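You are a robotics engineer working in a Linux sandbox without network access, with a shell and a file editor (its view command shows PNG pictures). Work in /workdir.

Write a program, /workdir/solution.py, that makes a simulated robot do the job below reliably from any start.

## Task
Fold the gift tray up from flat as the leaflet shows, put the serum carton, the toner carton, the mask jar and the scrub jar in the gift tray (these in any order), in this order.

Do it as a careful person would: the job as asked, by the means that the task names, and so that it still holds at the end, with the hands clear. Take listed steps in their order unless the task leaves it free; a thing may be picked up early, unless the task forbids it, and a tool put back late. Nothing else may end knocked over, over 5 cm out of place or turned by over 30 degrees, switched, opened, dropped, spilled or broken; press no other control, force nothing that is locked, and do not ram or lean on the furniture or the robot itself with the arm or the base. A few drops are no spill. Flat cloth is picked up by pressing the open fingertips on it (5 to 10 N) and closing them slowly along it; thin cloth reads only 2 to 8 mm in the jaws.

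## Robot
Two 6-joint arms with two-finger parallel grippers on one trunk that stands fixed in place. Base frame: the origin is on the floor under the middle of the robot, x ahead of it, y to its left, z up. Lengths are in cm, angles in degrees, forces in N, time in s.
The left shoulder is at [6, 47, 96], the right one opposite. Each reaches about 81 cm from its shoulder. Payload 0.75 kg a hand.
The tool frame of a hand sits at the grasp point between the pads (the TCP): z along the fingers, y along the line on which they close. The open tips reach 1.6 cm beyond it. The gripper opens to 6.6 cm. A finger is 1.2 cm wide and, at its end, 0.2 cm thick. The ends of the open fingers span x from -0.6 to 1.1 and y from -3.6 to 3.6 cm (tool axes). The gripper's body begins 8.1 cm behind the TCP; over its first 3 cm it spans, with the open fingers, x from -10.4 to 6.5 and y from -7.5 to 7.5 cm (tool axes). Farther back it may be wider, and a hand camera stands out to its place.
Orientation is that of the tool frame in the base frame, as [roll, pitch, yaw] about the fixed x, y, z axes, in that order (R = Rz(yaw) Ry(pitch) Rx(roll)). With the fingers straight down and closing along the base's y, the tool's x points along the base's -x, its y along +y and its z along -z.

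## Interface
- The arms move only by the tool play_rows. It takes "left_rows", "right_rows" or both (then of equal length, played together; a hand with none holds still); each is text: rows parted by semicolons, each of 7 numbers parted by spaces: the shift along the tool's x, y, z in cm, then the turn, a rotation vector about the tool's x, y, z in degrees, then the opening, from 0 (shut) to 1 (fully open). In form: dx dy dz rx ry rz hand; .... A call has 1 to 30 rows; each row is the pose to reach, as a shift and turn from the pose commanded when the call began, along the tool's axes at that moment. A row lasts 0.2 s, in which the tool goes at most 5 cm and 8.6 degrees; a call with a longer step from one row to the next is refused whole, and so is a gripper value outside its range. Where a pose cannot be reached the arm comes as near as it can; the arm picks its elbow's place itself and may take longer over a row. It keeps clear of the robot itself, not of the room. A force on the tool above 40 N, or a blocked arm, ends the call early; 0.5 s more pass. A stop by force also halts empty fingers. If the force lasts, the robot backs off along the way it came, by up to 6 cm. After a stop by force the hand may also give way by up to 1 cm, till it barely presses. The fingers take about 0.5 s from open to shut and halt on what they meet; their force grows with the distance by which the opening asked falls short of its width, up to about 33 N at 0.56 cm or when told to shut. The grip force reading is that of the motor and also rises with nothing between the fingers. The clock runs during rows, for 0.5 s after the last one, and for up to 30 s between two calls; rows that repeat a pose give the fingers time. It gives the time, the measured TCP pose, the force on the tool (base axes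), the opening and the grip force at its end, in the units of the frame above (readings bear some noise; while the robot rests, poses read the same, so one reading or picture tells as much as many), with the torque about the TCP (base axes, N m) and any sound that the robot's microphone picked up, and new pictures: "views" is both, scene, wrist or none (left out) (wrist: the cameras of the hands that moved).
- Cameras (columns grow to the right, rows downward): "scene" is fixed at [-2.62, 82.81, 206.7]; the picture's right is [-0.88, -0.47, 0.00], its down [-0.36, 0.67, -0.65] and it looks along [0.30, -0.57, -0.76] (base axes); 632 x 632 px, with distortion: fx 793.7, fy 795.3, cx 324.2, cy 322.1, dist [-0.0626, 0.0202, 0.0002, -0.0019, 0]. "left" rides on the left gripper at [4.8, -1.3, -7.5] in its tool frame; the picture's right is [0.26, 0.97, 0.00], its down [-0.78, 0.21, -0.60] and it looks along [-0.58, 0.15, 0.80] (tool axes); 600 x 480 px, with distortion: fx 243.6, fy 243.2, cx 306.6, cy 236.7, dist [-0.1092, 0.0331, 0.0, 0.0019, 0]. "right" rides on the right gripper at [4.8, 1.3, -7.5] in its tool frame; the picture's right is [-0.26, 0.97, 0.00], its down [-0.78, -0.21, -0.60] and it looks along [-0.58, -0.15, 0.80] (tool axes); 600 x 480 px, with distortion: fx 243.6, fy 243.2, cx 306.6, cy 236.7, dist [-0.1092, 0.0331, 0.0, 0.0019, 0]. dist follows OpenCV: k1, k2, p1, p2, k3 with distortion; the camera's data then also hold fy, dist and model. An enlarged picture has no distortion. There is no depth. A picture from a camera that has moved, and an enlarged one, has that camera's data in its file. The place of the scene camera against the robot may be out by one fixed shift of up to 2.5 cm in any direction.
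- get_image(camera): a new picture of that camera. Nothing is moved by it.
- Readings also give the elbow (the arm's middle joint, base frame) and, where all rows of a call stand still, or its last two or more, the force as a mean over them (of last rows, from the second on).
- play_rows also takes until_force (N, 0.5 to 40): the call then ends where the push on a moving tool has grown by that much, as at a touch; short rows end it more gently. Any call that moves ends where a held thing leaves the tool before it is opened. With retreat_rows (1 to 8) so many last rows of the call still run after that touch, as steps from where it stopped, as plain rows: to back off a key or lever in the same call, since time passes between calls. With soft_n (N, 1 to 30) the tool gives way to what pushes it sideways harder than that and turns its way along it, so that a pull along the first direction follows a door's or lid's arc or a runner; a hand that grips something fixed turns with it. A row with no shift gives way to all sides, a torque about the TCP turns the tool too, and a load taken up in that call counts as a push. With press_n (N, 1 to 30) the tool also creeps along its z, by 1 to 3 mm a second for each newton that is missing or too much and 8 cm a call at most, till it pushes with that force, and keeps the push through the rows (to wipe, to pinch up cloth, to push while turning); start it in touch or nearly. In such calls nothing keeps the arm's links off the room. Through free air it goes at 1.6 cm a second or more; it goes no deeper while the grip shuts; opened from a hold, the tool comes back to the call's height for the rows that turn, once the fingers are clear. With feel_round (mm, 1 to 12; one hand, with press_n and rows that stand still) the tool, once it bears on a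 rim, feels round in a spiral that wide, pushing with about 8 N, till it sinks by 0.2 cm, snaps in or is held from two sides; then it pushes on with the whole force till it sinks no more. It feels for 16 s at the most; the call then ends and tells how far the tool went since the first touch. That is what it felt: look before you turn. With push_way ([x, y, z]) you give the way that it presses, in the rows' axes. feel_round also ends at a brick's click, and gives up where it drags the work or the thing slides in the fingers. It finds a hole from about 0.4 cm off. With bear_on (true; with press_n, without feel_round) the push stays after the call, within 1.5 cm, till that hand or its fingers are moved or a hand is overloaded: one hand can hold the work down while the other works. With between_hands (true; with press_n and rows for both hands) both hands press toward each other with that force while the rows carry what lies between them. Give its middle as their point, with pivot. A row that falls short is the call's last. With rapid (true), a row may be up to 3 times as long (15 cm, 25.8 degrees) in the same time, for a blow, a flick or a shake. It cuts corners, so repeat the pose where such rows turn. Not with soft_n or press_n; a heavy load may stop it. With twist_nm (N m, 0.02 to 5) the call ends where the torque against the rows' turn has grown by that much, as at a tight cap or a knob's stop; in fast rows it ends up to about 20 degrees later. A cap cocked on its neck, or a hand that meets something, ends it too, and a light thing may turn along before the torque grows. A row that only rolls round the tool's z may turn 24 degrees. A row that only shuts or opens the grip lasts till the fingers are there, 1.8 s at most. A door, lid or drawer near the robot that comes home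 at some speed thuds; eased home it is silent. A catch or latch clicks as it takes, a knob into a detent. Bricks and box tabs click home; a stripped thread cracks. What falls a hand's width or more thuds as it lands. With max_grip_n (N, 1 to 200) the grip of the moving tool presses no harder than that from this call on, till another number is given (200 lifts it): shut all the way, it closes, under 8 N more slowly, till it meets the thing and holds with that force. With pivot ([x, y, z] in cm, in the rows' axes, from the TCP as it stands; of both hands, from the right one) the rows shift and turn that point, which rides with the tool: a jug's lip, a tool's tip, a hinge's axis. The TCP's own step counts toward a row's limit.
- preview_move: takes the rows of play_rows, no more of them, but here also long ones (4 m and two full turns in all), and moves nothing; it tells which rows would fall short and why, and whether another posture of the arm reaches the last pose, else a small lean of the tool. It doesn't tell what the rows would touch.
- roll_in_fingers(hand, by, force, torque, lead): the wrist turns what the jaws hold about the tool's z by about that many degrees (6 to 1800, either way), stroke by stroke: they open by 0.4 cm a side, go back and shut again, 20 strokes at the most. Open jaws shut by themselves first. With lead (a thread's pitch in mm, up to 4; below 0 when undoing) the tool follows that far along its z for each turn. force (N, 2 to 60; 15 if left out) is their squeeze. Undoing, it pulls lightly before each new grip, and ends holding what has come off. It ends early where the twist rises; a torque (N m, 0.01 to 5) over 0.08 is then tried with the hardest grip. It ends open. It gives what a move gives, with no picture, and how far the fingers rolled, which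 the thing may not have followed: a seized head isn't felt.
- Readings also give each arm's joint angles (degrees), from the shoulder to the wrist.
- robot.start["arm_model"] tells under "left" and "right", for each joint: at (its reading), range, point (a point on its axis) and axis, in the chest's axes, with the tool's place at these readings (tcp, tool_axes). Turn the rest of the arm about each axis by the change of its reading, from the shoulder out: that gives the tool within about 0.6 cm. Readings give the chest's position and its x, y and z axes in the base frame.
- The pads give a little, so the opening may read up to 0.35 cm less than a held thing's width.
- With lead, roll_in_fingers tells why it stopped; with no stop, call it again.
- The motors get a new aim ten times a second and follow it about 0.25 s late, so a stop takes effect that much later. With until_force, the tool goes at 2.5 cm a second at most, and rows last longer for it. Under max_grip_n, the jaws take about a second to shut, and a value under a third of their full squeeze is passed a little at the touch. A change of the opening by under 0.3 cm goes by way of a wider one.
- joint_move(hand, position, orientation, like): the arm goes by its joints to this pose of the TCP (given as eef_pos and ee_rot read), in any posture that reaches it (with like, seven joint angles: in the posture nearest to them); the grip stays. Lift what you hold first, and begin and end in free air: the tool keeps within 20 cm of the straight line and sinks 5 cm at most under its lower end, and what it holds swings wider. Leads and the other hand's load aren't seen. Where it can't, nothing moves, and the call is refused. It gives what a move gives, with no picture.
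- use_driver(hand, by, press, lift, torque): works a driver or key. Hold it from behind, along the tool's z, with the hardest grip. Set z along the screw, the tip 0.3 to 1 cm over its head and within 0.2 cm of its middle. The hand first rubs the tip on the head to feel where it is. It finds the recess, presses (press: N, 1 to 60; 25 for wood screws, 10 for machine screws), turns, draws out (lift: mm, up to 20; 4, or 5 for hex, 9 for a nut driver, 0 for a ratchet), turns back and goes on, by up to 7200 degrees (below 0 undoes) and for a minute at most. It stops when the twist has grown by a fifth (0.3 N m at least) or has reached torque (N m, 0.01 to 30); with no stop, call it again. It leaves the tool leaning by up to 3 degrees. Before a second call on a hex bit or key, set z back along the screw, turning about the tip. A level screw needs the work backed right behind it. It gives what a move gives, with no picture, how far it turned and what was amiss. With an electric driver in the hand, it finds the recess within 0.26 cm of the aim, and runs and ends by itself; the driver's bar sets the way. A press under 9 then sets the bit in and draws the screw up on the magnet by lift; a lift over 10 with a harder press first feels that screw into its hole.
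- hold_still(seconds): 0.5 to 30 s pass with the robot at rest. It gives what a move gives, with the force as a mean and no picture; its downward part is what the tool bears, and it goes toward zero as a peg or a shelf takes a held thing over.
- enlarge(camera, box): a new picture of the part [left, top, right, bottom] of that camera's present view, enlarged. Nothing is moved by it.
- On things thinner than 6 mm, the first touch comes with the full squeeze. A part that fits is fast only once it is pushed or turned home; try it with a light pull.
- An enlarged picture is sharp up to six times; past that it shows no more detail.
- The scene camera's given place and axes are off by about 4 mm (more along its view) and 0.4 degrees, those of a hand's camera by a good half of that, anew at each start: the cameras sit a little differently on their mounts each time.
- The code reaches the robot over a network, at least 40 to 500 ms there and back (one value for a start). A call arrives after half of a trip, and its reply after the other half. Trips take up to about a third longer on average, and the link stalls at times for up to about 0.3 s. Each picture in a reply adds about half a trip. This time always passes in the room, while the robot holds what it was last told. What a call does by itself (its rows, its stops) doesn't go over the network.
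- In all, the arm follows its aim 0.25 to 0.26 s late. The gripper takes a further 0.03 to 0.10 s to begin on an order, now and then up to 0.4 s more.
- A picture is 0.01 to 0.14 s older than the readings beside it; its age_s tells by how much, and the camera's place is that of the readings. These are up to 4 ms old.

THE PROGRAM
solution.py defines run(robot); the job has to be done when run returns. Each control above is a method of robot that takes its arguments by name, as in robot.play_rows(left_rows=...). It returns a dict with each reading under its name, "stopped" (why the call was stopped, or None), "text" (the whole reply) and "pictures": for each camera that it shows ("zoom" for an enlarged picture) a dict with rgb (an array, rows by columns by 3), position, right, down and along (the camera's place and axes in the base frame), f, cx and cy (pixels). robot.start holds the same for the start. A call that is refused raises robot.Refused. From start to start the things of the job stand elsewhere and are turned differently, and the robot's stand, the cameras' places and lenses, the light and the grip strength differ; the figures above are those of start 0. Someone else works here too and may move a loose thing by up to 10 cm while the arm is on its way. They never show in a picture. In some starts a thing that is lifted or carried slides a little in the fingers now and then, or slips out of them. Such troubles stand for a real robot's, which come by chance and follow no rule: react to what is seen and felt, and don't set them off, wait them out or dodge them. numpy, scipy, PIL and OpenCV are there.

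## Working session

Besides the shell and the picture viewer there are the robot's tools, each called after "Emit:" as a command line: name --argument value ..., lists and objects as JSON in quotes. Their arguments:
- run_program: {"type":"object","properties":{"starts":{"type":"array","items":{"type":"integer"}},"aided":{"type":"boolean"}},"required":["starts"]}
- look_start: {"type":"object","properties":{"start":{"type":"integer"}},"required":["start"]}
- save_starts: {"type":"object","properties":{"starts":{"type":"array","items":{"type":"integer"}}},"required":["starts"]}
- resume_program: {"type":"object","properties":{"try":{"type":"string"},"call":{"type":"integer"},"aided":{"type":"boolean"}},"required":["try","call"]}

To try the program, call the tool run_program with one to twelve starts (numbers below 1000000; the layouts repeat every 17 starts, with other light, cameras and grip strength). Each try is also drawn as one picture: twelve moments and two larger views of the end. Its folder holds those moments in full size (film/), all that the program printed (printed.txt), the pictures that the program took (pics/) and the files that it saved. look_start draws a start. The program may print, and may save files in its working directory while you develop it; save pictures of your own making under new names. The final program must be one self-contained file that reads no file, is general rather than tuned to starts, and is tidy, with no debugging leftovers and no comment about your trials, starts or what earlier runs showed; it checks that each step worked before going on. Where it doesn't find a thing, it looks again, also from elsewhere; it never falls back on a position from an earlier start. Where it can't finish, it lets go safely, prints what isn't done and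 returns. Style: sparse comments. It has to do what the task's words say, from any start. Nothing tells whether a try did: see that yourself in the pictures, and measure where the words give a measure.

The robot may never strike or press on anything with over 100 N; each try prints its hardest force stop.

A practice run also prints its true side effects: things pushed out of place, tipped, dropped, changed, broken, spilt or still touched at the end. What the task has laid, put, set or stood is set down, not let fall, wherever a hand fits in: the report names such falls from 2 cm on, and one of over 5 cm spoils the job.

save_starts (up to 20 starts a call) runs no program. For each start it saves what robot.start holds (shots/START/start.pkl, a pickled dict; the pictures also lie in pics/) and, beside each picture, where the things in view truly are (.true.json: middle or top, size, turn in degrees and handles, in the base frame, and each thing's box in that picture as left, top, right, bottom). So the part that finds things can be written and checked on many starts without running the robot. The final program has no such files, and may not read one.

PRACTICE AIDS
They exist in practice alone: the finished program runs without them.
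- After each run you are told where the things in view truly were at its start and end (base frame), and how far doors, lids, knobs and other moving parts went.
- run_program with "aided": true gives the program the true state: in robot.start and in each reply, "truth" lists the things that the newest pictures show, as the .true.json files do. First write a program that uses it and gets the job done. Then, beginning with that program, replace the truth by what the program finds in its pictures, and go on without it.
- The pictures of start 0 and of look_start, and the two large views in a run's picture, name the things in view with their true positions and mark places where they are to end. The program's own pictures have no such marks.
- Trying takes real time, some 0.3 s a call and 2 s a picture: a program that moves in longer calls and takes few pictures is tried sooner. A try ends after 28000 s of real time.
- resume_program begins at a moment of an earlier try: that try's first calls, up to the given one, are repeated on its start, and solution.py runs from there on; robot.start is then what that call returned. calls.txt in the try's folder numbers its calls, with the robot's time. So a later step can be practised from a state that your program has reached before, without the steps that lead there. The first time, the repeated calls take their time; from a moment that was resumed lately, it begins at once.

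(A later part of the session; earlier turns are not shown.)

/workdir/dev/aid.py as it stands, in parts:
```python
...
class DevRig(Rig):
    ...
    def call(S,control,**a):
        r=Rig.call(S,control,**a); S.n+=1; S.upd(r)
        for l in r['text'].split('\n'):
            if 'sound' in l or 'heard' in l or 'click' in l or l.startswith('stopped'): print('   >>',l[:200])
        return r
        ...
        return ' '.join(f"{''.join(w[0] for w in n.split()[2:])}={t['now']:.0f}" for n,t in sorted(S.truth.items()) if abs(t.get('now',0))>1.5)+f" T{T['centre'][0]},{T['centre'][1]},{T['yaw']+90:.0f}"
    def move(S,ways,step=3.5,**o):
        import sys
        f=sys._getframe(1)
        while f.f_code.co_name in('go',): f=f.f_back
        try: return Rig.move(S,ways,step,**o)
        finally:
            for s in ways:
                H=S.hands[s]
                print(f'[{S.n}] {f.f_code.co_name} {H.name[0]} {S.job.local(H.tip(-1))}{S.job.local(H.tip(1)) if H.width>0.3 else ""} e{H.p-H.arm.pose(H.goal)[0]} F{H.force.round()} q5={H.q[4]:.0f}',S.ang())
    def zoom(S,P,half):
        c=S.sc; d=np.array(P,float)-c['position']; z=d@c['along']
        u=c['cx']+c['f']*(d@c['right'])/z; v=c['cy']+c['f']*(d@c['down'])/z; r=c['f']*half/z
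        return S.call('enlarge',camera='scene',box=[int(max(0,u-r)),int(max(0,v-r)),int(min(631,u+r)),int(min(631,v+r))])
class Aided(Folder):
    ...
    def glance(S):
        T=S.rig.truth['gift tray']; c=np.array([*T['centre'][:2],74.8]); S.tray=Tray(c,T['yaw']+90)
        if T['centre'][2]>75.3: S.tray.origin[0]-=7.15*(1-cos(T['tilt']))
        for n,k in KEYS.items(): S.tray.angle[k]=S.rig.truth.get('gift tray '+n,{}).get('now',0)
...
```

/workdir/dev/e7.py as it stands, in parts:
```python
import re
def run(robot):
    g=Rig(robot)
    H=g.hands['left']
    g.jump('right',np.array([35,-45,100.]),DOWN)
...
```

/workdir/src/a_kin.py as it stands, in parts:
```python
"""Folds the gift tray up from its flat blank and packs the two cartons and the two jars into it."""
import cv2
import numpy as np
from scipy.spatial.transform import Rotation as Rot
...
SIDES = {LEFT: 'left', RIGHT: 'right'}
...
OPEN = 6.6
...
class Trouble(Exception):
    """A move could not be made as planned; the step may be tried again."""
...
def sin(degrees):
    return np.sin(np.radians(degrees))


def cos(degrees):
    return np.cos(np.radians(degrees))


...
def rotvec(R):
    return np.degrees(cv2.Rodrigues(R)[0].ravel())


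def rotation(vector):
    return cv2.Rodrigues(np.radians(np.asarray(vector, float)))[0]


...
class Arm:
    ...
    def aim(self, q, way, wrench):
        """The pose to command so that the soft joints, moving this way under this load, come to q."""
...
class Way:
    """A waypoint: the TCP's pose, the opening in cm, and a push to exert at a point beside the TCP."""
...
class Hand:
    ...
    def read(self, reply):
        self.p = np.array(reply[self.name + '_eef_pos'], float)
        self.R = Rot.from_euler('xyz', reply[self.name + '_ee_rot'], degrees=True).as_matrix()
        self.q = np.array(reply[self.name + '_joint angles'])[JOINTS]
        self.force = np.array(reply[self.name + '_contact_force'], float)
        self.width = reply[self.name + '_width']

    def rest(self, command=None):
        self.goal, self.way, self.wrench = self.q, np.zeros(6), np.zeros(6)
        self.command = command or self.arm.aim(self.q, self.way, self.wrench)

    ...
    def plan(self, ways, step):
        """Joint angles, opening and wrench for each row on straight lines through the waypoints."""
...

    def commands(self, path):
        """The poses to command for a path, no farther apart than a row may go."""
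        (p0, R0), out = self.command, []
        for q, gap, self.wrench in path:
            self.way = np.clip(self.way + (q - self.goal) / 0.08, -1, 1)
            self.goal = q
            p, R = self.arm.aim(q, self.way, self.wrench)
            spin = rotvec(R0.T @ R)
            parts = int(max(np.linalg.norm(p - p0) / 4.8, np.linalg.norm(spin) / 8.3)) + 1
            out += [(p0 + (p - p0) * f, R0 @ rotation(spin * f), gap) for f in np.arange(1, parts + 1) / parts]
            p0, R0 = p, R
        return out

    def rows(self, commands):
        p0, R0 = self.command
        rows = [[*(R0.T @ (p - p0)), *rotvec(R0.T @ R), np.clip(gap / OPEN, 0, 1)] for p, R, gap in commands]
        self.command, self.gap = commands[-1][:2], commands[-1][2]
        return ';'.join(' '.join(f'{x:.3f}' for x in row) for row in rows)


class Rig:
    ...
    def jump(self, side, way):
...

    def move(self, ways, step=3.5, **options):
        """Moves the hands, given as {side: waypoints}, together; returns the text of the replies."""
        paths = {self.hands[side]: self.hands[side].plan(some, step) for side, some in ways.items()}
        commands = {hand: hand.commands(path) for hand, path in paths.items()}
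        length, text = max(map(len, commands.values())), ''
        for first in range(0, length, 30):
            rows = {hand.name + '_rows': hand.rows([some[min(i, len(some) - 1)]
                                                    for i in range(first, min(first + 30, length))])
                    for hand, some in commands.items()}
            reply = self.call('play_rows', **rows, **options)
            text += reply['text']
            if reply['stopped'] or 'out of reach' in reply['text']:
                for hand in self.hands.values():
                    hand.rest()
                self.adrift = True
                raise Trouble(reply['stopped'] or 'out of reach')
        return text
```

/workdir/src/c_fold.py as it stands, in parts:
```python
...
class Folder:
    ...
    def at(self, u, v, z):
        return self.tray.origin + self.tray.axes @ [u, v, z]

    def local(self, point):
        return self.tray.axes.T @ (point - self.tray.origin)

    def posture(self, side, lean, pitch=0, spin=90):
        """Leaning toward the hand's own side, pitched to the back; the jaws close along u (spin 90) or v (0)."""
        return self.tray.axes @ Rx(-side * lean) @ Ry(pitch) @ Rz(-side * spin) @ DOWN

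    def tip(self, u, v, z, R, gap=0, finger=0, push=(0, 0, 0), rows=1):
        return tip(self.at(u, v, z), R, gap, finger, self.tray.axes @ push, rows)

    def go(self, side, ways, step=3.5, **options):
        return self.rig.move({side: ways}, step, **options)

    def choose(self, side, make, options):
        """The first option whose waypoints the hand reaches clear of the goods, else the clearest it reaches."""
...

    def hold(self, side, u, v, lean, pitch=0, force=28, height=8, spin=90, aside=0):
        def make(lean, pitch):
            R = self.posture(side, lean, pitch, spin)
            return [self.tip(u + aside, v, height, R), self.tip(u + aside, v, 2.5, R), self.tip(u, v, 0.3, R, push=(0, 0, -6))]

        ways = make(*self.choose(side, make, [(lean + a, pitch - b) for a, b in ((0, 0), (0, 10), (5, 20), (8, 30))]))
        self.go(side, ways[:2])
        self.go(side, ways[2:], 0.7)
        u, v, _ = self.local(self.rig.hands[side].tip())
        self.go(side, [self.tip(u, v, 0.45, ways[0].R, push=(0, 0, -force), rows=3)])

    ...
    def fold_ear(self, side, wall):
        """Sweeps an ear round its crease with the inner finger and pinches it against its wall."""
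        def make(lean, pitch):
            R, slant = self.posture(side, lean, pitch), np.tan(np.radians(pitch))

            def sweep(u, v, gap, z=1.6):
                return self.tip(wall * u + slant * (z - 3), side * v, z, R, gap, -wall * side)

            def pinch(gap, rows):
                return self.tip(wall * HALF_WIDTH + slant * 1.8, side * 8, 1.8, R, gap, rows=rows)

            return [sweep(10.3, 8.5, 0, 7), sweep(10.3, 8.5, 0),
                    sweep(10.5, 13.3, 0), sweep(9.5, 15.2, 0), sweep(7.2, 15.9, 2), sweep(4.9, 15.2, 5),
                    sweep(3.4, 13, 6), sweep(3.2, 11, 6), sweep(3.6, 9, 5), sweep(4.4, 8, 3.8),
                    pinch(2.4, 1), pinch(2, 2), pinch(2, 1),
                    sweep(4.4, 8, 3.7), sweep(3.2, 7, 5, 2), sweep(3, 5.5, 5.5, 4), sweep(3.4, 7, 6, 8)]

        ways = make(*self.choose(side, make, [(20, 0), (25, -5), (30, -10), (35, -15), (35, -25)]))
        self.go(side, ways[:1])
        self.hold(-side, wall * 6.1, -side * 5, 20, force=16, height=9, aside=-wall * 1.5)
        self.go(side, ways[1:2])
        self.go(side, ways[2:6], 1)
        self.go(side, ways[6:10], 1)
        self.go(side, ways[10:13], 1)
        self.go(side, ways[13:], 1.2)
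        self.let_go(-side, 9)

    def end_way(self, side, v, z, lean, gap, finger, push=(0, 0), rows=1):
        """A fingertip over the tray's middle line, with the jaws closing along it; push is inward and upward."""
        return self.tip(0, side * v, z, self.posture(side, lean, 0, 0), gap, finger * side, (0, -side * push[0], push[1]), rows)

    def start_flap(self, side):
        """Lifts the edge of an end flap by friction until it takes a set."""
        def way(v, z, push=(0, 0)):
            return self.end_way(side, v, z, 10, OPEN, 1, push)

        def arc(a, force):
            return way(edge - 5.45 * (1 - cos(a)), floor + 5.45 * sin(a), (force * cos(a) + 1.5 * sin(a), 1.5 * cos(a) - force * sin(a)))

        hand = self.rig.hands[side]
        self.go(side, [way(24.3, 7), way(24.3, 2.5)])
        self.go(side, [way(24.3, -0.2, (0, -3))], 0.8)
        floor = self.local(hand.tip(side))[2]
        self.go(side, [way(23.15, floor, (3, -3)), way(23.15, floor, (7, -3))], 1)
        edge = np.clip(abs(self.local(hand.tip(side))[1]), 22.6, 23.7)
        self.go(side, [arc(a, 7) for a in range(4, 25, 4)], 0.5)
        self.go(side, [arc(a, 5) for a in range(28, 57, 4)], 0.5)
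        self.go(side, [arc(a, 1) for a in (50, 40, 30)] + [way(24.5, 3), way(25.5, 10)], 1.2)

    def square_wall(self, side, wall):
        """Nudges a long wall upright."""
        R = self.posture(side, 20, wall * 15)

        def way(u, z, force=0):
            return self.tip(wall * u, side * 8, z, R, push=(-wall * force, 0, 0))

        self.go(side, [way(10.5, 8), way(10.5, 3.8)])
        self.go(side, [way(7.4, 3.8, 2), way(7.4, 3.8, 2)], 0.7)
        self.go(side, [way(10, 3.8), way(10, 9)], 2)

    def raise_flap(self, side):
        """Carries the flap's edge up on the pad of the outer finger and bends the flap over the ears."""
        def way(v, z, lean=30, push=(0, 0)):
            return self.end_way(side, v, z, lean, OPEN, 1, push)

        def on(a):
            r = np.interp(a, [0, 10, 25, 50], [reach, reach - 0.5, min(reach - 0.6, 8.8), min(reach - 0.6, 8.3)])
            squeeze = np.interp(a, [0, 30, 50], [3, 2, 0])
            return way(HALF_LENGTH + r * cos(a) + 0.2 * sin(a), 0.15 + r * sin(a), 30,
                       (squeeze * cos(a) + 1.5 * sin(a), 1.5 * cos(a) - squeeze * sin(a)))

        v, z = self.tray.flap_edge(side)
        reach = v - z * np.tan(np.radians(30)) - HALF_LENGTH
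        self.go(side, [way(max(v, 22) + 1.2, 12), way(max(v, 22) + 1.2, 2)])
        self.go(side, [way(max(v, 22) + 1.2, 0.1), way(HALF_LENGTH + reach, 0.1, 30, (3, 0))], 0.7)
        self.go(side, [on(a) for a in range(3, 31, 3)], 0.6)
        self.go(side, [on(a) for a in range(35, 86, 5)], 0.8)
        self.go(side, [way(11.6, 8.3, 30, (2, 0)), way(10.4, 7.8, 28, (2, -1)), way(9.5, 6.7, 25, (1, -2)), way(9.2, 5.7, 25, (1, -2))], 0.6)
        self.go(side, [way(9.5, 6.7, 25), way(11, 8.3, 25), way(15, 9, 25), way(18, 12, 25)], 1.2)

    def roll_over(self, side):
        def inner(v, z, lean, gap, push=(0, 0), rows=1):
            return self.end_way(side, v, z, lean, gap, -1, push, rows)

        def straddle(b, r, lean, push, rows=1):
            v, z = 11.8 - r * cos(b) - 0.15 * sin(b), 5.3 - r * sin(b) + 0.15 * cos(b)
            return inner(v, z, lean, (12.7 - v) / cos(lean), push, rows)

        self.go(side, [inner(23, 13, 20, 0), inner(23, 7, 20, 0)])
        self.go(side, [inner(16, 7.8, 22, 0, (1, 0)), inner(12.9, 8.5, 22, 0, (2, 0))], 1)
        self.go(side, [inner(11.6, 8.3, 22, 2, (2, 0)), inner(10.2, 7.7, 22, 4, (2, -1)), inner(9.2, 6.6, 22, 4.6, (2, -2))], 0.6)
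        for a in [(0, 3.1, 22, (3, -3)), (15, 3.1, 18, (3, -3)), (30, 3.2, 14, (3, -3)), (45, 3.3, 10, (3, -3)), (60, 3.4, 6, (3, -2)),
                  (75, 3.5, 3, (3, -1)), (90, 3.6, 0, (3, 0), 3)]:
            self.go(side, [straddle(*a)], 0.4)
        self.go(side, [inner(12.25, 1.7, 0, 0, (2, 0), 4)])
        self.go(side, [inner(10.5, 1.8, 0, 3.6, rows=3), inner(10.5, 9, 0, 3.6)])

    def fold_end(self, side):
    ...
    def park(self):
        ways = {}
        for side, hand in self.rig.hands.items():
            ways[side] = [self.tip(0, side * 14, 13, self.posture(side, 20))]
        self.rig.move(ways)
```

View /workdir/runs/044_start7/film.png

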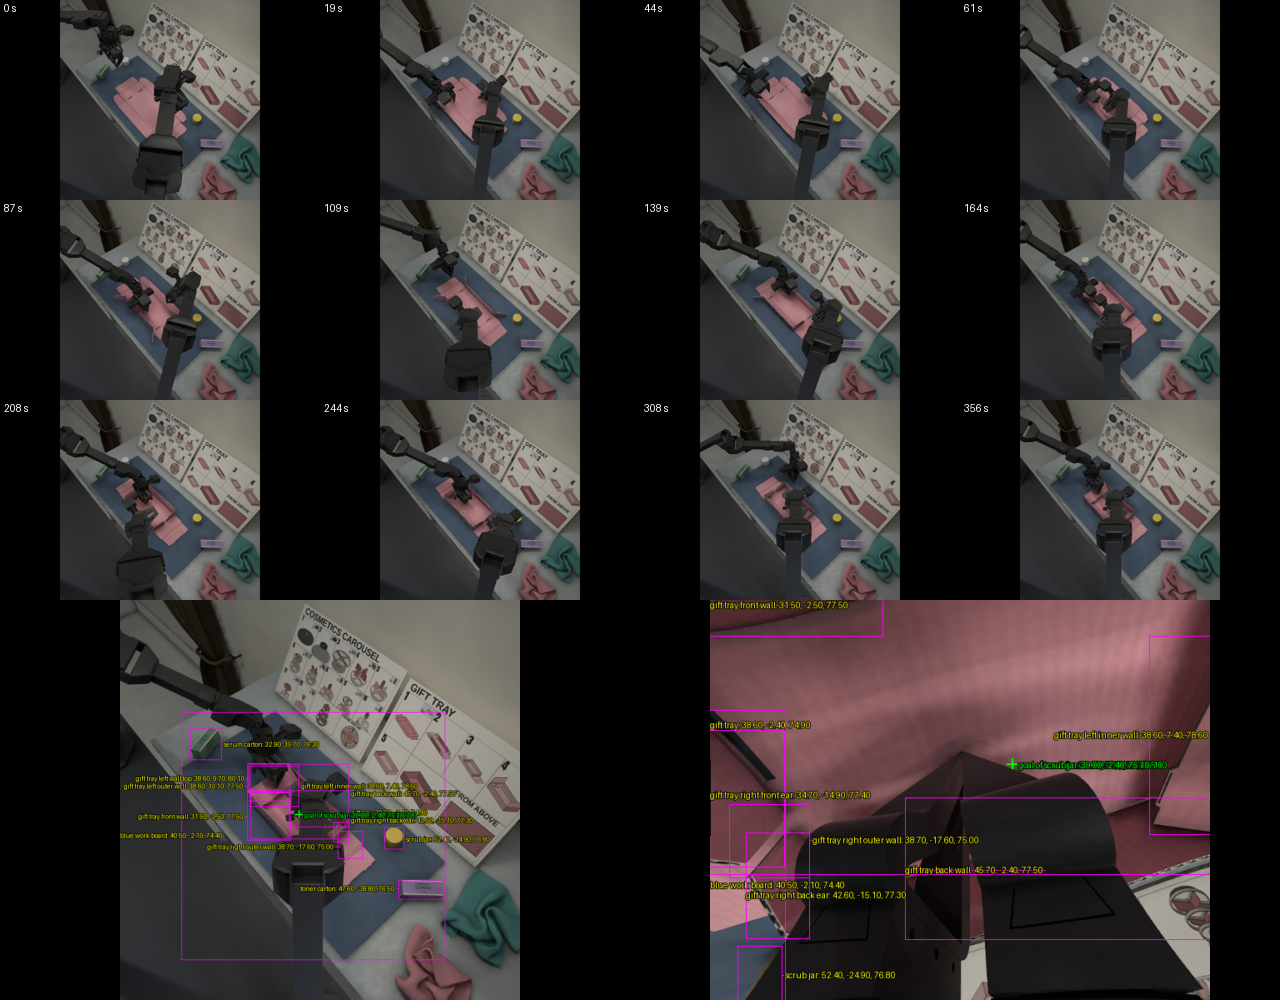

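```bash
cd /workdir; cat > dev/e26.py <<'E'
def run(robot):
    S=Aided(robot); side=-1
    for s in SIDES:
        H=S.rig.hands[s]; S.go(s,[Way(H.p+[0,0,1],H.R,0)])
    for s in SIDES: S.rig.jump(s,S.tip(0,s*14,14,S.posture(s,20)))
    S.go(1,[S.tip(0,12,13,S.posture(1,15,0,0))])
    S.hold(1,0,2,15,spin=0,height=9)
    hand=S.rig.hands[side]
    S.go(side,[S.end_way(side,25,13,10,OPEN,1)])
    for lean,pitch,force,top in [(10,-18,7,24),(10,18,7,24),(3,-18,7,24),(20,-18,7,24),(10,-18,5,24),(3,0,7,24),(10,-18,7,56)]:
        S.glance(); print('==',lean,pitch,force,top)
        R=S.posture(side,lean,pitch,0)
        def way(v,z,push=(0,0)): return S.tip(0,side*v,z,R,OPEN,side,(0,-side*push[0],push[1]))
        def arc(a, force):
            return way(edge - 5.45 * (1 - cos(a)), floor + 5.45 * sin(a), (force * cos(a) + 1.5 * sin(a), 1.5 * cos(a) - force * sin(a)))
        S.go(side,[way(24.3,2.5)]); S.go(side,[way(24.3,-0.2,(0,-3))],0.8)
        floor=S.local(hand.tip(side))[2]
        S.go(side,[way(23.15,floor,(3,-3)),way(23.15,floor,(force,-3))],1)
        edge=np.clip(abs(S.local(hand.tip(side))[1]),22.6,23.7)
        S.go(side,[arc(a,force) for a in range(4,25,4)],0.5,views='wrist')
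        if top>24: S.go(side,[arc(a,force) for a in range(28,57,4)],0.5)
        S.go(side,[way(24.5,3)])
E
RES=7 ./mk2 dev/e26.py
```

```text
(no output)
```

Emit:
resume_program --try "044_start7" --call 82 --aided true

```text
start 7: the program crashed; ended at 232 s after 25 calls; force stops 0; side effects: gift tray is still touched; picture: runs/045_start7/film.png
truly, at the start (base frame, cm): gift tray middle [38.6, -2.1, 74.9], turned -90.0 degrees; serum carton middle [33.0, 35.6, 76.3], turned 27.0 degrees; gift tray inside top [39.0, -2.1, 75.1], turned -90.0 degrees; toner carton middle [47.7, -38.5, 76.5], turned -43.0 degrees; mask jar middle [48.2, 32.8, 76.8], turned -82.0 degrees; scrub jar middle [52.5, -24.9, 76.8], turned -165.0 degrees; gift tray right outer wall middle [38.7, -17.2, 74.9], turned to 0.0 degrees (shut 90.0, open 0.0); gift tray right wall top middle [38.7, -20.1, 74.9], turned to -0.0 degrees (shut 90.0, open 0.0); gift tray right inner wall middle [38.8, -22.9, 74.9], turned to 0.0 degrees (shut 90.0, open 0.0); gift tray right front ear middle [29.1, -17.6, 74.9], turned to 0.0 degrees (shut 90.0, open 0.0); gift tray right back ear middle [48.3, -17.4, 74.9], turned to 0.0 degrees (shut 90.0, open 0.0); gift tray left front ear middle [28.9, 13.3, 74.9], turned to 0.0 degrees (shut 90.0, open 0.0); gift tray left outer wall middle [38.5, 13.1, 74.9], turned to 0.0 degrees (shut 90.0, open 0.0); gift tray left wall top middle [38.4, 16.0, 74.9], turned to -0.0 degrees (shut 90.0, open 0.0); blue work board middle [40.6, -2.1, 74.4], turned -90.0 degrees; gift tray left inner wall middle [38.4, 18.8, 74.9], turned to -0.0 degrees (shut 90.0, open 0.0)
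truly, at the end (base frame, cm): gift tray middle [39.1, -1.9, 74.9], turned -91.0 degrees; serum carton middle [33.0, 35.6, 76.3], turned 26.0 degrees; gift tray inside top [39.5, -2.0, 75.1], turned -91.0 degrees; toner carton middle [47.6, -38.7, 76.5], turned -42.0 degrees; mask jar middle [48.2, 32.8, 76.8], turned -82.0 degrees; scrub jar middle [52.4, -24.9, 76.8], turned -165.0 degrees; blue work board middle [40.6, -2.1, 74.4], turned -90.0 degrees; gift tray right inner wall middle [38.6, -22.8, 75.0], turned to 0.4 degrees (shut 90.0, open 0.0); gift tray right wall top middle [38.7, -20.0, 75.0], turned to 0.4 degrees (shut 90.0, open 0.0); gift tray front wall middle [31.5, -1.8, 77.5], turned to 81.9 degrees (shut 90.0, open 0.0); gift tray back wall middle [46.5, -2.1, 77.5], turned to 82.4 degrees (shut 90.0, open 0.0); gift tray right outer wall middle [38.7, -17.1, 74.9], turned to 0.0 degrees (shut 90.0, open 0.0); gift tray right back ear middle [43.1, -14.5, 77.8], turned to 85.5 degrees (shut 90.0, open 0.0); gift tray left front ear middle [35.0, 10.6, 77.8], turned to 85.4 degrees (shut 90.0, open 0.0); gift tray left back ear middle [43.6, 10.4, 77.8], turned to 86.0 degrees (shut 90.0, open 0.0); gift tray right front ear middle [34.5, -14.2, 77.8], turned to 87.1 degrees (shut 90.0, open 0.0)
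truly, parts that move: gift tray right outer wall turns from 90 (shut) to 0 (open) degrees: 0 at the start, 0 to 6.5 on the way, 0 at the end; gift tray right wall top turns from 90 (shut) to 0 (open) degrees: -0 at the start, -0.2 to 13.2 on the way, 0.4 at the end; gift tray right inner wall turns from 90 (shut) to 0 (open) degrees: 0 at the start, 0 to 13.8 on the way, 0.4 at the end; gift tray right front ear turns from 90 (shut) to 0 (open) degrees: 0 at the start, -78.4 to 161.1 on the way, 87.1 at the end; gift tray right back ear turns from 90 (shut) to 0 (open) degrees: 0 at the start, -78.9 to 162.4 on the way, 85.5 at the end; gift tray left front ear turns from 90 (shut) to 0 (open) degrees: 0 at the start, -78.4 to 161.7 on the way, 85.4 at the end; gift tray left outer wall turns from 90 (shut) to 0 (open) degrees: 0 at the start, 0 to 2.4 on the way, 0.1 at the end; gift tray left wall top turns from 90 (shut) to 0 (open) degrees: -0 at the start, -0 to -0 on the way, 0 at the end
   3.] q5=59 bw=82 fw=82 lbe=86 lfe=86 rbe=86 rfe=87 T39.0,-2.2,-1
[18] run r [ -0.1 -21.8   2. ][  0.5 -15.4   3.4] e[0.3 0.1 0.2] F[ -3. -17.   2.] q5=62 bw=82 fw=82 lbe=86 lfe=85 rbe=86 rfe=87 riw=14 rwt=13 T39.0,-2.0,-1
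[19] run r [  0.1 -24.4   3. ][  0.1 -17.9   4.2] e[0.1 0.1 0. ] F[ 6.  4. -3.] q5=63 bw=82 fw=82 lbe=86 lfe=85 rbe=86 rfe=87 T39.0,-2.0,-1
== 3 -18 7 24
[20] run r [  0.  -24.1   2.5][  0.1 -17.5   2.8] e[ 0.1  0.2 -0. ] F[ 4.  3. -3.] q5=25 bw=82 fw=82 lbe=86 lfe=85 rbe=86 rfe=87 T39.0,-2.0,-1
[21] run r [ -0.2 -24.1   0. ][ -0.2 -17.6   0.4] e[-0.2  0.1  0.2] F[-5. -3. 16.] q5=21 bw=82 fw=82 lbe=86 lfe=85 rbe=86 rfe=87 T39.0,-2.0,-1
[22] run r [ -0.3 -22.3   0.1][ -0.1 -15.7   0.7] e[-0.2  0.8  0.2] F[-4. -8.  8.] q5=21 bw=82 fw=82 lbe=86 lfe=85 rbe=86 rfe=87 T39.0,-2.0,-1
[23] run r [ -0.2 -22.1   1.8][ -0.1 -15.5   2.3] e[-0.2 -0.  -0.4] F[ -1. -11.  -4.] q5=25 bw=82 fw=82 lbe=86 lfe=85 rbe=86 rfe=87 riw=6 row=3 rwt=6 T39.0,-1.9,-1
[24] run r [ -0.  -24.4   3. ][  0.  -17.8   3.4] e[-0.  0.  0.] F[ 3.  4. -4.] q5=25 bw=82 fw=82 lbe=86 lfe=85 rbe=86 rfe=87 T39.1,-1.9,-1
== 20 -18 7 24
[25] run r [  0.1 -24.2   2.6][  0.1 -18.    4.8] e[0.1 0.1 0.1] F[ 4.  3. -2.] q5=10 bw=82 fw=82 lbe=86 lfe=85 rbe=86 rfe=87 T39.1,-1.9,-1
[25] run r [  0.1 -24.2   2.6][  0.1 -18.    4.8] e[0.1 0.1 0.1] F[ 4.  3. -2.] q5=10 bw=82 fw=82 lbe=86 lfe=85 rbe=86 rfe=87 T39.1,-1.9,-1
Traceback (most recent call last):
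  File "solution.py", line 594, in run
    S.go(side,[way(24.3,2.5)]); S.go(side,[way(24.3,-0.2,(0,-3))],0.8)
                                ~~~~^^^^^^^^^^^^^^^^^^^^^^^^^^^^^^^^^^
  File "solution.py", line 285, in go
    return self.rig.move({side: ways}, step, **options)
           ~~~~~~~~~~~~~^^^^^^^^^^^^^^^^^^^^^^^^^^^^^^^
  File "solution.py", line 556, in move
    try: return Rig.move(S,ways,step,**o)
                ~~~~~~~~^^^^^^^^^^^^^^^^^
  File "solution.py", line 232, in move
    paths = {self.hands[side]: self.hands[side].plan(some, step) for side, some in ways.items()}
                               ~~~~~~~~~~~~~~~~~~~~~^^^^^^^^^^^^
  File "solution.py", line 180, in plan
    raise Trouble(f'the {self.name} hand cannot reach {np.round(way.p, 1)}')
<run_path>.Trouble: the right hand cannot reach [ 38.5 -23.6  77.5]
```

```bash
cd /workdir; grep -v "^ " runs/045_start7/printed.txt | cut -c1-210 | sed -e 's/bw=.*rfe=[0-9]*//' | sed -n 8,22p; ls runs/045_start7/pics
```

```text
== 10 -18 7 24
[10] run r [  0.  -24.4   2.7][  0.1 -17.9   3.8] e[ 0.1 -0.1  0.2] F[1. 1. 2.] q5=17  T39.1,-2.7,-1
[11] run r [ -0.2 -24.4   0.1][ -0.1 -17.9   1.2] e[-0.2 -0.1  0.3] F[-5. -1. 18.] q5=12  T39.1,-2.7,-1
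[12] run r [  0.  -23.5   0.2][  0.3 -17.    1.4] e[ 0.1 -0.4  0.1] F[-3. -9.  1.] q5=13  T39.1,-2.7,-1
[13] run r [ -0.2 -22.1   2.3][ -0.1 -15.7   3.7] e[-0.2  0.9  0.1] F[-1. -6. -4.] q5=16  riw=5 row=6 rwt=5 T39.0,-2.6,-1
[14] run r [  0.2 -24.5   2.9][  0.2 -18.    4.1] e[ 0.2 -0.  -0.1] F[ 4.  3. -3.] q5=17  T39.0,-2.6,-1
== 10 18 7 24
[15] run r [ -0.  -24.3   2.5][ -0.  -17.8   3.7] e[-0.  0.  0.] F[-6. -2.  2.] q5=62  T39.0,-2.6,-1
[16] run r [  0.  -24.4  -0.3][ -0.  -17.9   0.8] e[-0.  -0.1 -0.1] F[0. 0. 5.] q5=59  T39.0,-2.6,-1
[17] run r [ -0.  -22.6  -0.4][  0.4 -16.2   1. ] e[0.2 0.4 0.1] F[ -4. -17.   3.] q5=59  T39.0,-2.2,-1
[18] run r [ -0.1 -21.8   2. ][  0.5 -15.4   3.4] e[0.3 0.1 0.2] F[ -3. -17.   2.] q5=62  riw=14 rwt=13 T39.0,-2.0,-1
[19] run r [  0.1 -24.4   3. ][  0.1 -17.9   4.2] e[0.1 0.1 0. ] F[ 6.  4. -3.] q5=63  T39.0,-2.0,-1
== 3 -18 7 24
[20] run r [  0.  -24.1   2.5][  0.1 -17.5   2.8] e[ 0.1  0.2 -0. ] F[ 4.  3. -3.] q5=25  T39.0,-2.0,-1
[21] run r [ -0.2 -24.1   0. ][ -0.2 -17.6   0.4] e[-0.2  0.1  0.2] F[-5. -3. 16.] q5=21  T39.0,-2.0,-1
124_right.json
124_right.png
130_right.json
130_right.png
135_right.json
135_right.png
```

```bash
cd /workdir; ./mont 600 2 runs/045_start7/pics/124_right.png runs/045_start7/pics/130_right.png
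```

```text
(no output)
```

View /tmp/m.png

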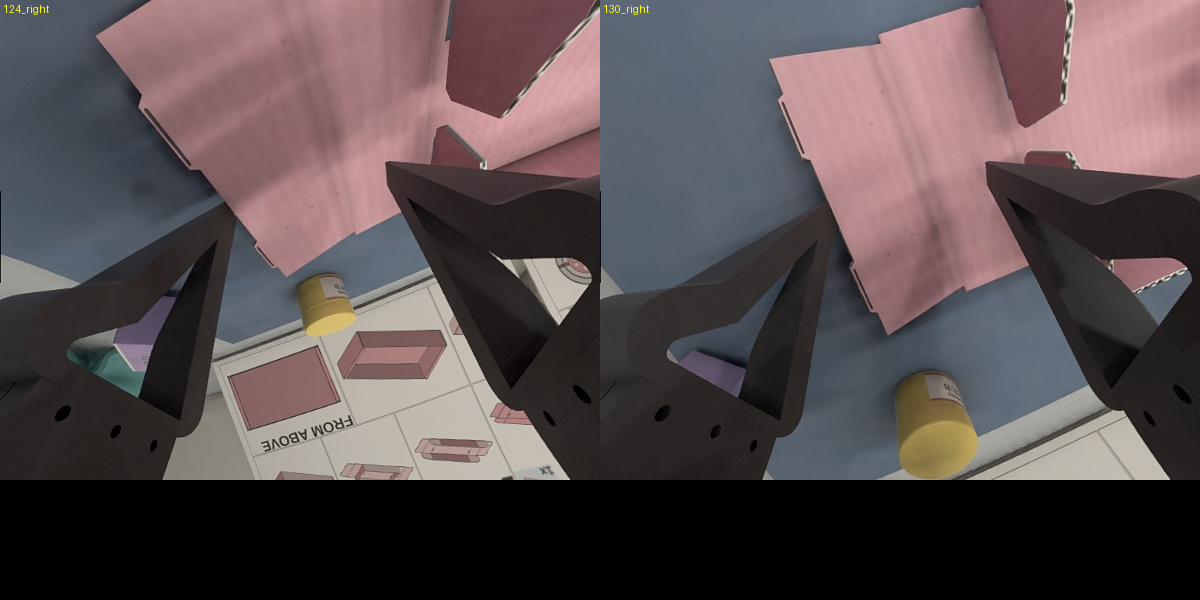

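```bash
cd /workdir; python - <<'E'
s=open('src/a_kin.py').read()
a=s.index('    def commands(self, path)'); b=s.index('    def rows(self, commands)')
s=s[:a]+'''    def commands(self, path):
        out = []
        for q, gap, self.wrench in path:
            self.way = np.clip(self.way + (q - self.goal) / 0.08, -1, 1)
            self.goal = q
            out.append((*self.arm.aim(q, self.way, self.wrench), gap))
        return out

    def spaced(self, commands):
        """The commands with more put between those that lie farther apart than a row may go."""
        (p0, R0), out = self.command, []
        for p, R, gap in commands:
            spin = rotvec(R0.T @ R)
            parts = int(max(np.linalg.norm(p - p0) / 4.8, np.linalg.norm(spin) / 8.3)) + 1
            out += [(p0 + (p - p0) * f, R0 @ rotation(spin * f), gap) for f in np.arange(1, parts + 1) / parts]
            p0, R0 = p, R
        return out

'''+s[b:]
a=s.index('    def move(self, ways')
s=s[:a]+'''    def move(self, ways, step=3.5, carrying=False, **options):
        """Moves the hands, given as {side: waypoints}, together; returns the text of the replies."""
        paths = {self.hands[side]: self.hands[side].plan(some, step) for side, some in ways.items()}
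        commands, text = {hand: hand.commands(path) for hand, path in paths.items()}, ''
        while any(commands.values()):
            commands = {hand: hand.spaced(some or [(*hand.command, hand.gap)]) for hand, some in commands.items()}
            count = min(30, max(map(len, commands.values())))
            rows = {hand.name + '_rows': hand.rows((some + some[-1:] * count)[:count]) for hand, some in commands.items()}
            reply = self.call('play_rows', **rows, **options)
            text, stopped = text + reply['text'], reply['stopped']
            if stopped:
                self.adrift = True
                row = re.search(r'row (\\d+)', stopped)
                if carrying or not row or 'left the tool' not in stopped:
                    for hand in self.hands.values():
                        hand.rest()
                    raise Trouble(stopped)
                # Card that springs out of the jaws ends the call and takes the push off both hands.
                count = int(row[1])
                for hand in self.hands.values():
                    some = commands.get(hand, [(*hand.command, hand.gap)])
                    commands[hand] = some + some[-1:] * max(0, count + 1 - len(some))
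                    hand.command = hand.arm.aim(hand.q, np.zeros(6), np.zeros(6))
            commands = {hand: some[count:] for hand, some in commands.items()}
        return text


'''
s=s.replace('import cv2\n','import re\n\nimport cv2\n',1)
open('src/a_kin.py','w').write(s)
s=open('src/c_fold.py').read()
a=s.index('    def start_flap'); b=s.index('    def square_wall')
s=s[:a]+'''    def start_flap(self, side):
        """Lifts the edge of an end flap by friction on a corner of the finger until the flap takes a set."""
        def way(v, z, push=(0, 0)):
            return self.tip(0, side * v, z, R, OPEN, side, (0, -side * push[0], push[1]))

        def arc(a, force):
            return way(edge - 5.45 * (1 - cos(a)), floor + 5.45 * sin(a), (force * cos(a) + 1.5 * sin(a), 1.5 * cos(a) - force * sin(a)))

        hand, R = self.rig.hands[side], self.posture(side, 10, 15, 0)
        self.go(side, [way(24.3, 7), way(24.3, 2.5)])
        self.go(side, [way(24.3, -0.3, (0, -3))], 0.8)
        floor = self.local(hand.tip(side))[2]
        self.go(side, [way(23.15, floor, (3, -3)), way(23.15, floor, (6, -3))], 1)
        edge = np.clip(abs(self.local(hand.tip(side))[1]), 22.6, 23.7)
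        self.go(side, [arc(a, 6) for a in range(4, 57, 4)], 0.5)
        self.go(side, [arc(a, 1) for a in (50, 40, 30)] + [way(24.5, 3), way(25.5, 10)], 1.2)

'''+s[b:]
s=s.replace('''        for a in [(0, 3.1, 22, (3, -3)), (15, 3.1, 18, (3, -3)), (30, 3.2, 14, (3, -3)), (45, 3.3, 10, (3, -3)), (60, 3.4, 6, (3, -2)),
                  (75, 3.5, 3, (3, -1)), (90, 3.6, 0, (3, 0), 3)]:
            self.go(side, [straddle(*a)], 0.4)
''','''        self.go(side, [straddle(*a) for a in [(0, 3.1, 22, (3, -3)), (15, 3.1, 18, (3, -3)), (30, 3.2, 14, (3, -3))]], 0.4)
        for a in [(45, 3.3, 10, (3, -3)), (60, 3.4, 6, (3, -2)), (75, 3.5, 3, (3, -1)), (90, 3.6, 0, (3, 0), 3)]:
            self.go(side, [straddle(*a)], 0.4)
''')
open('src/c_fold.py','w').write(s)
E
cat > dev/e24.py <<'E'
def run(robot):
    S=Aided(robot)
    for s in SIDES:
        H=S.rig.hands[s]; S.go(s,[Way(H.p+[0,0,1],H.R,0)])
    for s in SIDES: S.rig.jump(s,S.tip(0,s*14,14,S.posture(s,20)))
    for s in (-1,1):
        S.glance(); S.fold_end(s)
    S.park(); S.rig.zoom(S.at(0,0,3),25)
E
sed -i 's/def move(S,ways,step=3.5,\*\*o):/def move(S,ways,step=3.5,**o):/' dev/aid.py
RES=7 ./mk2 dev/e24.py
cat > pr <<'E'
#!/bin/bash
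# pr RUN PATTERN
grep -E "${2:-.}" /workdir/runs/$1*/printed.txt | sed -e 's/ q5=[0-9]*//' -e 's/\. \+/ /g' -e 's/\[ \+/[/g' -e 's/  */ /g' | cut -c1-${W:-200}
E
chmod +x pr
```

```text
(no output)
```

Emit:
resume_program --try "044_start7" --call 82 --aided true

```text
start 7: the program crashed; ended at 303 s after 54 calls; force stops 0; side effects: gift tray is still touched; picture: runs/046_start7/film.png
truly, at the start (base frame, cm): gift tray middle [38.6, -2.1, 74.9], turned -90.0 degrees; serum carton middle [33.0, 35.6, 76.3], turned 27.0 degrees; gift tray inside top [39.0, -2.1, 75.1], turned -90.0 degrees; toner carton middle [47.7, -38.5, 76.5], turned -43.0 degrees; mask jar middle [48.2, 32.8, 76.8], turned -82.0 degrees; scrub jar middle [52.5, -24.9, 76.8], turned -165.0 degrees; gift tray right outer wall middle [38.7, -17.2, 74.9], turned to 0.0 degrees (shut 90.0, open 0.0); gift tray right wall top middle [38.7, -20.1, 74.9], turned to -0.0 degrees (shut 90.0, open 0.0); gift tray right inner wall middle [38.8, -22.9, 74.9], turned to 0.0 degrees (shut 90.0, open 0.0); gift tray right front ear middle [29.1, -17.6, 74.9], turned to 0.0 degrees (shut 90.0, open 0.0); gift tray right back ear middle [48.3, -17.4, 74.9], turned to 0.0 degrees (shut 90.0, open 0.0); gift tray left front ear middle [28.9, 13.3, 74.9], turned to 0.0 degrees (shut 90.0, open 0.0); gift tray left outer wall middle [38.5, 13.1, 74.9], turned to 0.0 degrees (shut 90.0, open 0.0); gift tray left wall top middle [38.4, 16.0, 74.9], turned to -0.0 degrees (shut 90.0, open 0.0); blue work board middle [40.6, -2.1, 74.4], turned -90.0 degrees; gift tray left inner wall middle [38.4, 18.8, 74.9], turned to -0.0 degrees (shut 90.0, open 0.0)
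truly, at the end (base frame, cm): gift tray middle [39.1, -2.0, 74.9], turned -91.0 degrees; serum carton middle [33.0, 35.7, 76.3], turned 26.0 degrees; gift tray inside top [39.5, -2.0, 75.1], turned -91.0 degrees; toner carton middle [47.6, -38.7, 76.5], turned -42.0 degrees; mask jar middle [48.2, 32.8, 76.8], turned -82.0 degrees; scrub jar middle [52.4, -24.9, 76.8], turned -165.0 degrees; blue work board middle [40.5, -2.1, 74.4], turned -90.0 degrees; gift tray back wall middle [46.1, -2.1, 77.5], turned to 91.8 degrees (shut 90.0, open 0.0); gift tray front wall middle [32.0, -1.9, 77.5], turned to 91.8 degrees (shut 90.0, open 0.0); gift tray right front ear middle [35.0, -14.4, 77.3], turned to 87.7 degrees (shut 90.0, open 0.0); gift tray right back ear middle [43.0, -15.6, 77.3], turned to 67.5 degrees (shut 90.0, open 0.0); gift tray left front ear middle [35.3, 10.5, 77.3], turned to 85.5 degrees (shut 90.0, open 0.0); gift tray right outer wall middle [38.9, -17.2, 75.0], turned to 0.1 degrees (shut 90.0, open 0.0); gift tray right wall top middle [38.8, -20.1, 75.0], turned to -0.5 degrees (shut 90.0, open 0.0); gift tray left outer wall middle [39.3, 13.1, 75.0], turned to 0.3 degrees (shut 90.0, open 0.0); gift tray left back ear middle [43.1, 10.4, 77.3], turned to 86.1 degrees (shut 90.0, open 0.0)
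truly, parts that move: gift tray right outer wall turns from 90 (shut) to 0 (open) degrees: 0 at the start, 0 to 0.2 on the way, 0.1 at the end; gift tray right wall top turns from 90 (shut) to 0 (open) degrees: -0 at the start, -0.6 to 1 on the way, -0.5 at the end; gift tray right inner wall turns from 90 (shut) to 0 (open) degrees: 0 at the start, 0 to 21 on the way, 21 at the end; gift tray right front ear turns from 90 (shut) to 0 (open) degrees: 0 at the start, 0 to 93.7 on the way, 87.7 at the end; gift tray right back ear turns from 90 (shut) to 0 (open) degrees: 0 at the start, 0 to 85.8 on the way, 67.5 at the end; gift tray left front ear turns from 90 (shut) to 0 (open) degrees: 0 at the start, 0 to 86 on the way, 85.5 at the end; gift tray left outer wall turns from 90 (shut) to 0 (open) degrees: 0 at the start, 0 to 0.3 on the way, 0.3 at the end; gift tray left wall top turns from 90 (shut) to 0 (open) degrees: -0 at the start, -0 to -0 on the way, 0 at the end
e=88 riw=21 T39.1,-2.0,-1
[48] fold_end r [  0.1 -12.   13. ] e[ 0.1 -0.  -0. ] F[ 5.  5. -1.] q5=55 bw=92 fw=92 lbe=86 lfe=86 rbe=68 rfe=88 riw=21 T39.1,-2.0,-1
[48] fold_end l [ 0.1 14.  12.9] e[ 0.1 -0.  -0.1] F[ 6. -6. -0.] q5=53 bw=92 fw=92 lbe=86 lfe=86 rbe=68 rfe=88 riw=21 T39.1,-2.0,-1
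[49] hold r [-0.1 -1.9  2.5] e[-0.1  0.1 -0. ] F[1. 0. 2.] q5=47 bw=92 fw=92 lbe=86 lfe=86 rbe=68 rfe=88 riw=21 T39.1,-2.0,-1
[50] hold r [-0.4 -2.3  0.3] e[-0.3 -0.2 -0. ] F[-2. -2. 14.] q5=46 bw=92 fw=92 lbe=86 lfe=86 rbe=68 rfe=88 riw=21 T39.1,-2.0,-1
[51] hold r [-0.5 -2.4  0.3] e[-0.2 -0.1 -0.1] F[ 6. 11. 16.] q5=44 bw=92 fw=92 lbe=86 lfe=86 rbe=68 rfe=88 riw=21 T39.1,-2.0,-1
[52] square_wall l [-10.6   8.    3.9] e[-0.1  0.   0.1] F[ 1. -0.  2.] q5=18 bw=92 fw=92 lbe=86 lfe=86 rbe=68 rfe=88 riw=21 T39.1,-2.0,-1
[53] square_wall l [-7.7  8.2  3.8] e[-0.3  0.2  0. ] F[-11.  12.   8.] q5=20 bw=92 fw=92 lbe=86 lfe=86 rbe=68 rfe=88 riw=21 T39.1,-2.0,-1
[54] square_wall l [-10.    8.1   8.9] e[-0.   0.1 -0.1] F[-0.  0. -4.] q5=26 bw=92 fw=92 lbe=86 lfe=86 rbe=68 rfe=88 riw=21 T39.1,-2.0,-1
[54] square_wall l [-10.    8.1   8.9] e[-0.   0.1 -0.1] F[-0.  0. -4.] q5=26 bw=92 fw=92 lbe=86 lfe=86 rbe=68 rfe=88 riw=21 T39.1,-2.0,-1
Traceback (most recent call last):
  File "solution.py", line 601, in run
    S.glance(); S.fold_end(s)
                ~~~~~~~~~~^^^
  File "solution.py", line 528, in fold_end
    self.square_wall(side, wall)
    ~~~~~~~~~~~~~~~~^^^^^^^^^^^^
  File "solution.py", line 482, in square_wall
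    self.go(side, [way(10.5, 8), way(10.5, 3.8)])
    ~~~~~~~^^^^^^^^^^^^^^^^^^^^^^^^^^^^^^^^^^^^^^
  File "solution.py", line 302, in go
    return self.rig.move({side: ways}, step, **options)
           ~~~~~~~~~~~~~^^^^^^^^^^^^^^^^^^^^^^^^^^^^^^^
  File "solution.py", line 572, in move
    try: return Rig.move(S,ways,step,**o)
                ~~~~~~~~^^^^^^^^^^^^^^^^^
  File "solution.py", line 239, in move
    paths = {self.hands[side]: self.hands[side].plan(some, step) for side, some in ways.items()}
                               ~~~~~~~~~~~~~~~~~~~~~^^^^^^^^^^^^
  File "solution.py", line 182, in plan
    raise Trouble(f'the {self.name} hand cannot reach {np.round(way.p, 1)}')
<run_path>.Trouble: the left hand cannot reach [50.2  6.1 84.6]
```

```bash
cd /workdir; ./pr 046 "flap|roll|>>" | sed 's/lbe=.. lfe=..//' | head -32
```

```text
[16] start_flap r [0 -24.2 2.5][0 -17.7 3.6] e[0 0.1 -0 ] F[2 1 3.] bw=92 fw=92  rbe=86 rfe=87 T39.1,-2.6,-1
[17] start_flap r [-0.2 -24.5 -0.3][-0.2 -18 0.8] e[-0.2 -0.2 -0 ] F[-3 -1 8.] bw=92 fw=92  rbe=86 rfe=87 T39.1,-2.6,-1
[18] start_flap r [-0.1 -22.5 -0.3][0.3 -16.1 1 ] e[0.1 0.5 0.1] F[-3 -14 6.] bw=92 fw=92  rbe=86 rfe=87 T39.0,-2.3,-1
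[19] start_flap r [-0.8 -18.2 4.3][-0.7 -11.9 5.7] e[-0.7 1.8 0.2] F[-1 -1 -4.] bw=92 fw=92  rbe=86 rfe=87 T39.1,-2.1,-1
[20] start_flap r [-0.1 -25.5 9.9][-0.1 -19.1 11 ] e[-0.1 -0.1 -0.1] F[-1 -0 -3.] bw=92 fw=92  rbe=86 rfe=87 T39.1,-2.1,-1
[21] start_flap r [-0 -24.3 2.5][-0 -17.8 3.7] e[-0 -0 0.] F[0 0 2.] bw=92 fw=92  rbe=86 rfe=87 T39.1,-2.1,-1
[22] start_flap r [-0.3 -24.6 -0.3][-0.4 -18.1 0.8] e[-0.3 -0.3 -0 ] F[-5 -3 11.] bw=92 fw=92  rbe=86 rfe=87 T39.1,-2.1,-1
[23] start_flap r [-0.1 -23 -0.3][0.3 -16.5 1 ] e[0.1 0.1 0.1] F[-7 -19 9.] bw=92 fw=92  rbe=86 rfe=87 T39.1,-2.1,-1
[24] start_flap r [-0.8 -18.5 4 ][-0.6 -12.1 5.5] e[-0.7 1.9 -0 ] F[-1 -1 -3.] bw=92 fw=92  rbe=86 rfe=87 T39.1,-2.1,-1
[25] start_flap r [0.1 -25.4 9.9][0 -19 11.] e[0.1 0 -0.1] F[-1 -0 -3.] bw=92 fw=92  rbe=86 rfe=87 T39.1,-2.1,-1
[26] start_flap r [0 -24.2 2.5][0 -17.7 3.6] e[0 0.1 -0 ] F[1 1 1.] bw=92 fw=92  rbe=86 rfe=87 T39.1,-2.1,-1
[27] start_flap r [-0 -24.3 -0.3][-0 -17.8 0.8] e[-0 0 -0.] F[1 -1 8.] bw=92 fw=92  rbe=86 rfe=87 T39.1,-2.1,-1
[28] start_flap r [-0 -23 -0.3][0.3 -16.5 1 ] e[0.2 0.1 0.1] F[-6 -18 8.] bw=92 fw=92  rbe=86 rfe=87 T39.1,-2.1,-1
[29] start_flap r [-0.8 -18.5 4.2][-0.7 -12 5.7] e[-0.7 2 0.2] F[-2 -2 -2.] bw=92 fw=92  rbe=86 rfe=87 T39.1,-2.0,-1
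[30] start_flap r [-0.1 -25.6 9.8][-0.1 -19.1 11 ] e[-0.1 -0.1 -0.2] F[-1 -1 -3.] bw=92 fw=92  rbe=86 rfe=87 T39.1,-2.0,-1
[31] raise_flap r [0.1 -24.5 2.1][0.1 -18.8 5.3] e[0.1 -0.2 0.1] F[2 0 2.] bw=92 fw=92  rbe=86 rfe=87 T39.1,-2.0,-1
[32] raise_flap r [0.1 -23.4 0 ][0.3 -17.7 3.3] e[0.2 -0.5 -0.1] F[-4 -11 4.] bw=92 fw=92  rbe=86 rfe=87 T39.1,-2.0,-1
[33] raise_flap r [-0.3 -19.3 4.8][-0.3 -13.7 8.2] e[-0.3 0.8 0.3] F[-2 -1 -3.] bw=92 fw=92  rbe=86 rfe=87 riw=21 T39.1,-2.0,-1
[34] raise_flap r [-0.3 -13 8.5][-0.3 -7.4 11.9] e[-0.3 0.4 0.2] F[-5 -4 1.] bw=92 fw=92  rbe=86 rfe=87 riw=21 T39.1,-2.0,-1
[35] raise_flap r [-0.2 -9.1 5.4][-0.2 -3.1 8.2] e[-0.2 0.1 -0.3] F[-4 -4 0.] bw=92 fw=92  rbe=86 rfe=87 riw=21 T39.1,-2.0,-1
[36] raise_flap r [0 -18 11.9][0.1 -12 14.7] e[0.1 -0 -0.1] F[6 4 -2.] bw=92 fw=92  rbe=86 rfe=87 riw=21 T39.1,-2.0,-1
[37] roll_over r [0.2 -23 7.1] e[0.2 0 0.1] F[1 1 2.] bw=92 fw=92  rbe=86 rfe=87 riw=21 T39.1,-2.0,-1
[38] roll_over r [-0.3 -12.3 8.5] e[-0.3 0.6 0 ] F[-4 -4 1.] bw=92 fw=92  rbe=86 rfe=87 riw=21 T39.1,-2.0,-1
[39] roll_over r [-0.4 -13.2 4.7][-0.4 -8.5 6.7] e[-0.3 0.5 -0 ] F[-4 -3 1.] bw=92 fw=92  rbe=86 rfe=87 riw=21 T39.1,-2.0,-1
[40] roll_over r [-0.1 -11.9 3.4][-0 -8.2 4.4] e[-0 0.7 0.5] F[-4 -7 8.] bw=92 fw=92  rbe=86 rfe=88 riw=21 T39.1,-2.0,-1
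[41] roll_over r [0.1 -11.7 3.3][0.1 -8.4 4 ] e[0.1 0.9 0.8] F[-3 -6 12.] bw=92 fw=92  rbe=86 rfe=90 riw=21 T39.1,-2.0,-1
[42] roll_over r [0.2 -11.6 3.2][0.2 -8.9 3.6] e[0.2 1 1.1] F[-3 -5 13.] bw=92 fw=92  rbe=86 rfe=90 riw=21 T39.1,-2.0,-1
[43] roll_over r [0.3 -11.3 2.8][0.3 -9.4 3 ] e[0.3 1.3 1 ] F[-2 -4 9.] bw=92 fw=91  rbe=86 rfe=91 riw=21 T39.1,-2.0,-1
[44] roll_over r [0.3 -11.4 2.5][0.4 -10.4 2.5] e[0.4 1.2 0.8] F[-1 -3 5.] bw=92 fw=92  rbe=83 rfe=91 riw=21 T39.1,-2.0,-1
[45] roll_over r [0.3 -11.2 2.4] e[0.3 1 0.7] F[8 5 4.] bw=92 fw=92  rbe=81 rfe=94 riw=21 T39.1,-2.0,-1
[46] roll_over r [-0.1 -14 8.8][-0.1 -10.5 8.8] e[-0.1 0.1 -0.2] F[-0 0 -3.] bw=92 fw=92  rbe=68 rfe=88 riw=21 T39.1,-2.0,-1
```

```bash
cd /workdir; python - <<'E'
s=open('src/c_fold.py').read()
s=s.replace('force=28, height=8','force=18, height=8')
s=s.replace('''        u, v, _ = self.local(self.rig.hands[side].tip())
        self.go(side, [self.tip(u, v, 0.45, ways[0].R, push=(0, 0, -force), rows=3)])''','''        z = min(self.local(self.rig.hands[side].tip())[2], 0.3)
        self.go(side, [self.tip(u, v, z - 0.15, ways[0].R, push=(0, 0, -force), rows=3)])''')
s=s.replace('force=16, height=9','force=8, height=9')
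s=s.replace('''        self.go(side, [way(23.15, floor, (3, -3)), way(23.15, floor, (6, -3))], 1)
        edge = np.clip(abs(self.local(hand.tip(side))[1]), 22.6, 23.7)
        self.go(side, [arc(a, 6) for a in range(4, 57, 4)], 0.5)''','''        self.go(side, [way(23.15, floor, (3, -3)), way(23.15, floor, (10, -3))], 1)
        edge = np.clip(abs(self.local(hand.tip(side))[1]), 22.6, 23.7)
        self.go(side, [arc(a, np.interp(a, [30, 56], [10, 7])) for a in range(4, 57, 4)], 0.5)''')
s=s.replace("return self.tip(0, side * v, z, R, OPEN, side, (0, -side * push[0], push[1]))","return self.tip(0, side * v, z, R, 4.6, side, (0, -side * push[0], push[1]))")
a=s.index('    def square_wall'); b=s.index('    def raise_flap')
s=s[:a]+'''    def square_wall(self, side, wall):
        """Nudges a long wall upright."""
        def make(lean, pitch):
            R = self.posture(side, lean, wall * pitch)
            return [self.tip(wall * u, side * 8, z, R, push=(-wall * force, 0, 0)) for u, z, force in
                    ((10, 6.5, 0), (10, 4, 0), (7.4, 4, 2), (7.4, 4, 2), (10, 4, 0), (10, 6.5, 0))]

        ways = make(*self.choose(side, make, [(20, 15), (25, 8), (30, 0), (35, -10)]))
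        self.go(side, ways[:2])
        self.go(side, ways[2:4], 0.7)
        self.go(side, ways[4:], 2)

'''+s[b:]
open('src/c_fold.py','w').write(s)
E
RES=7 ./mk2 dev/e24.py
```

```text
(no output)
```

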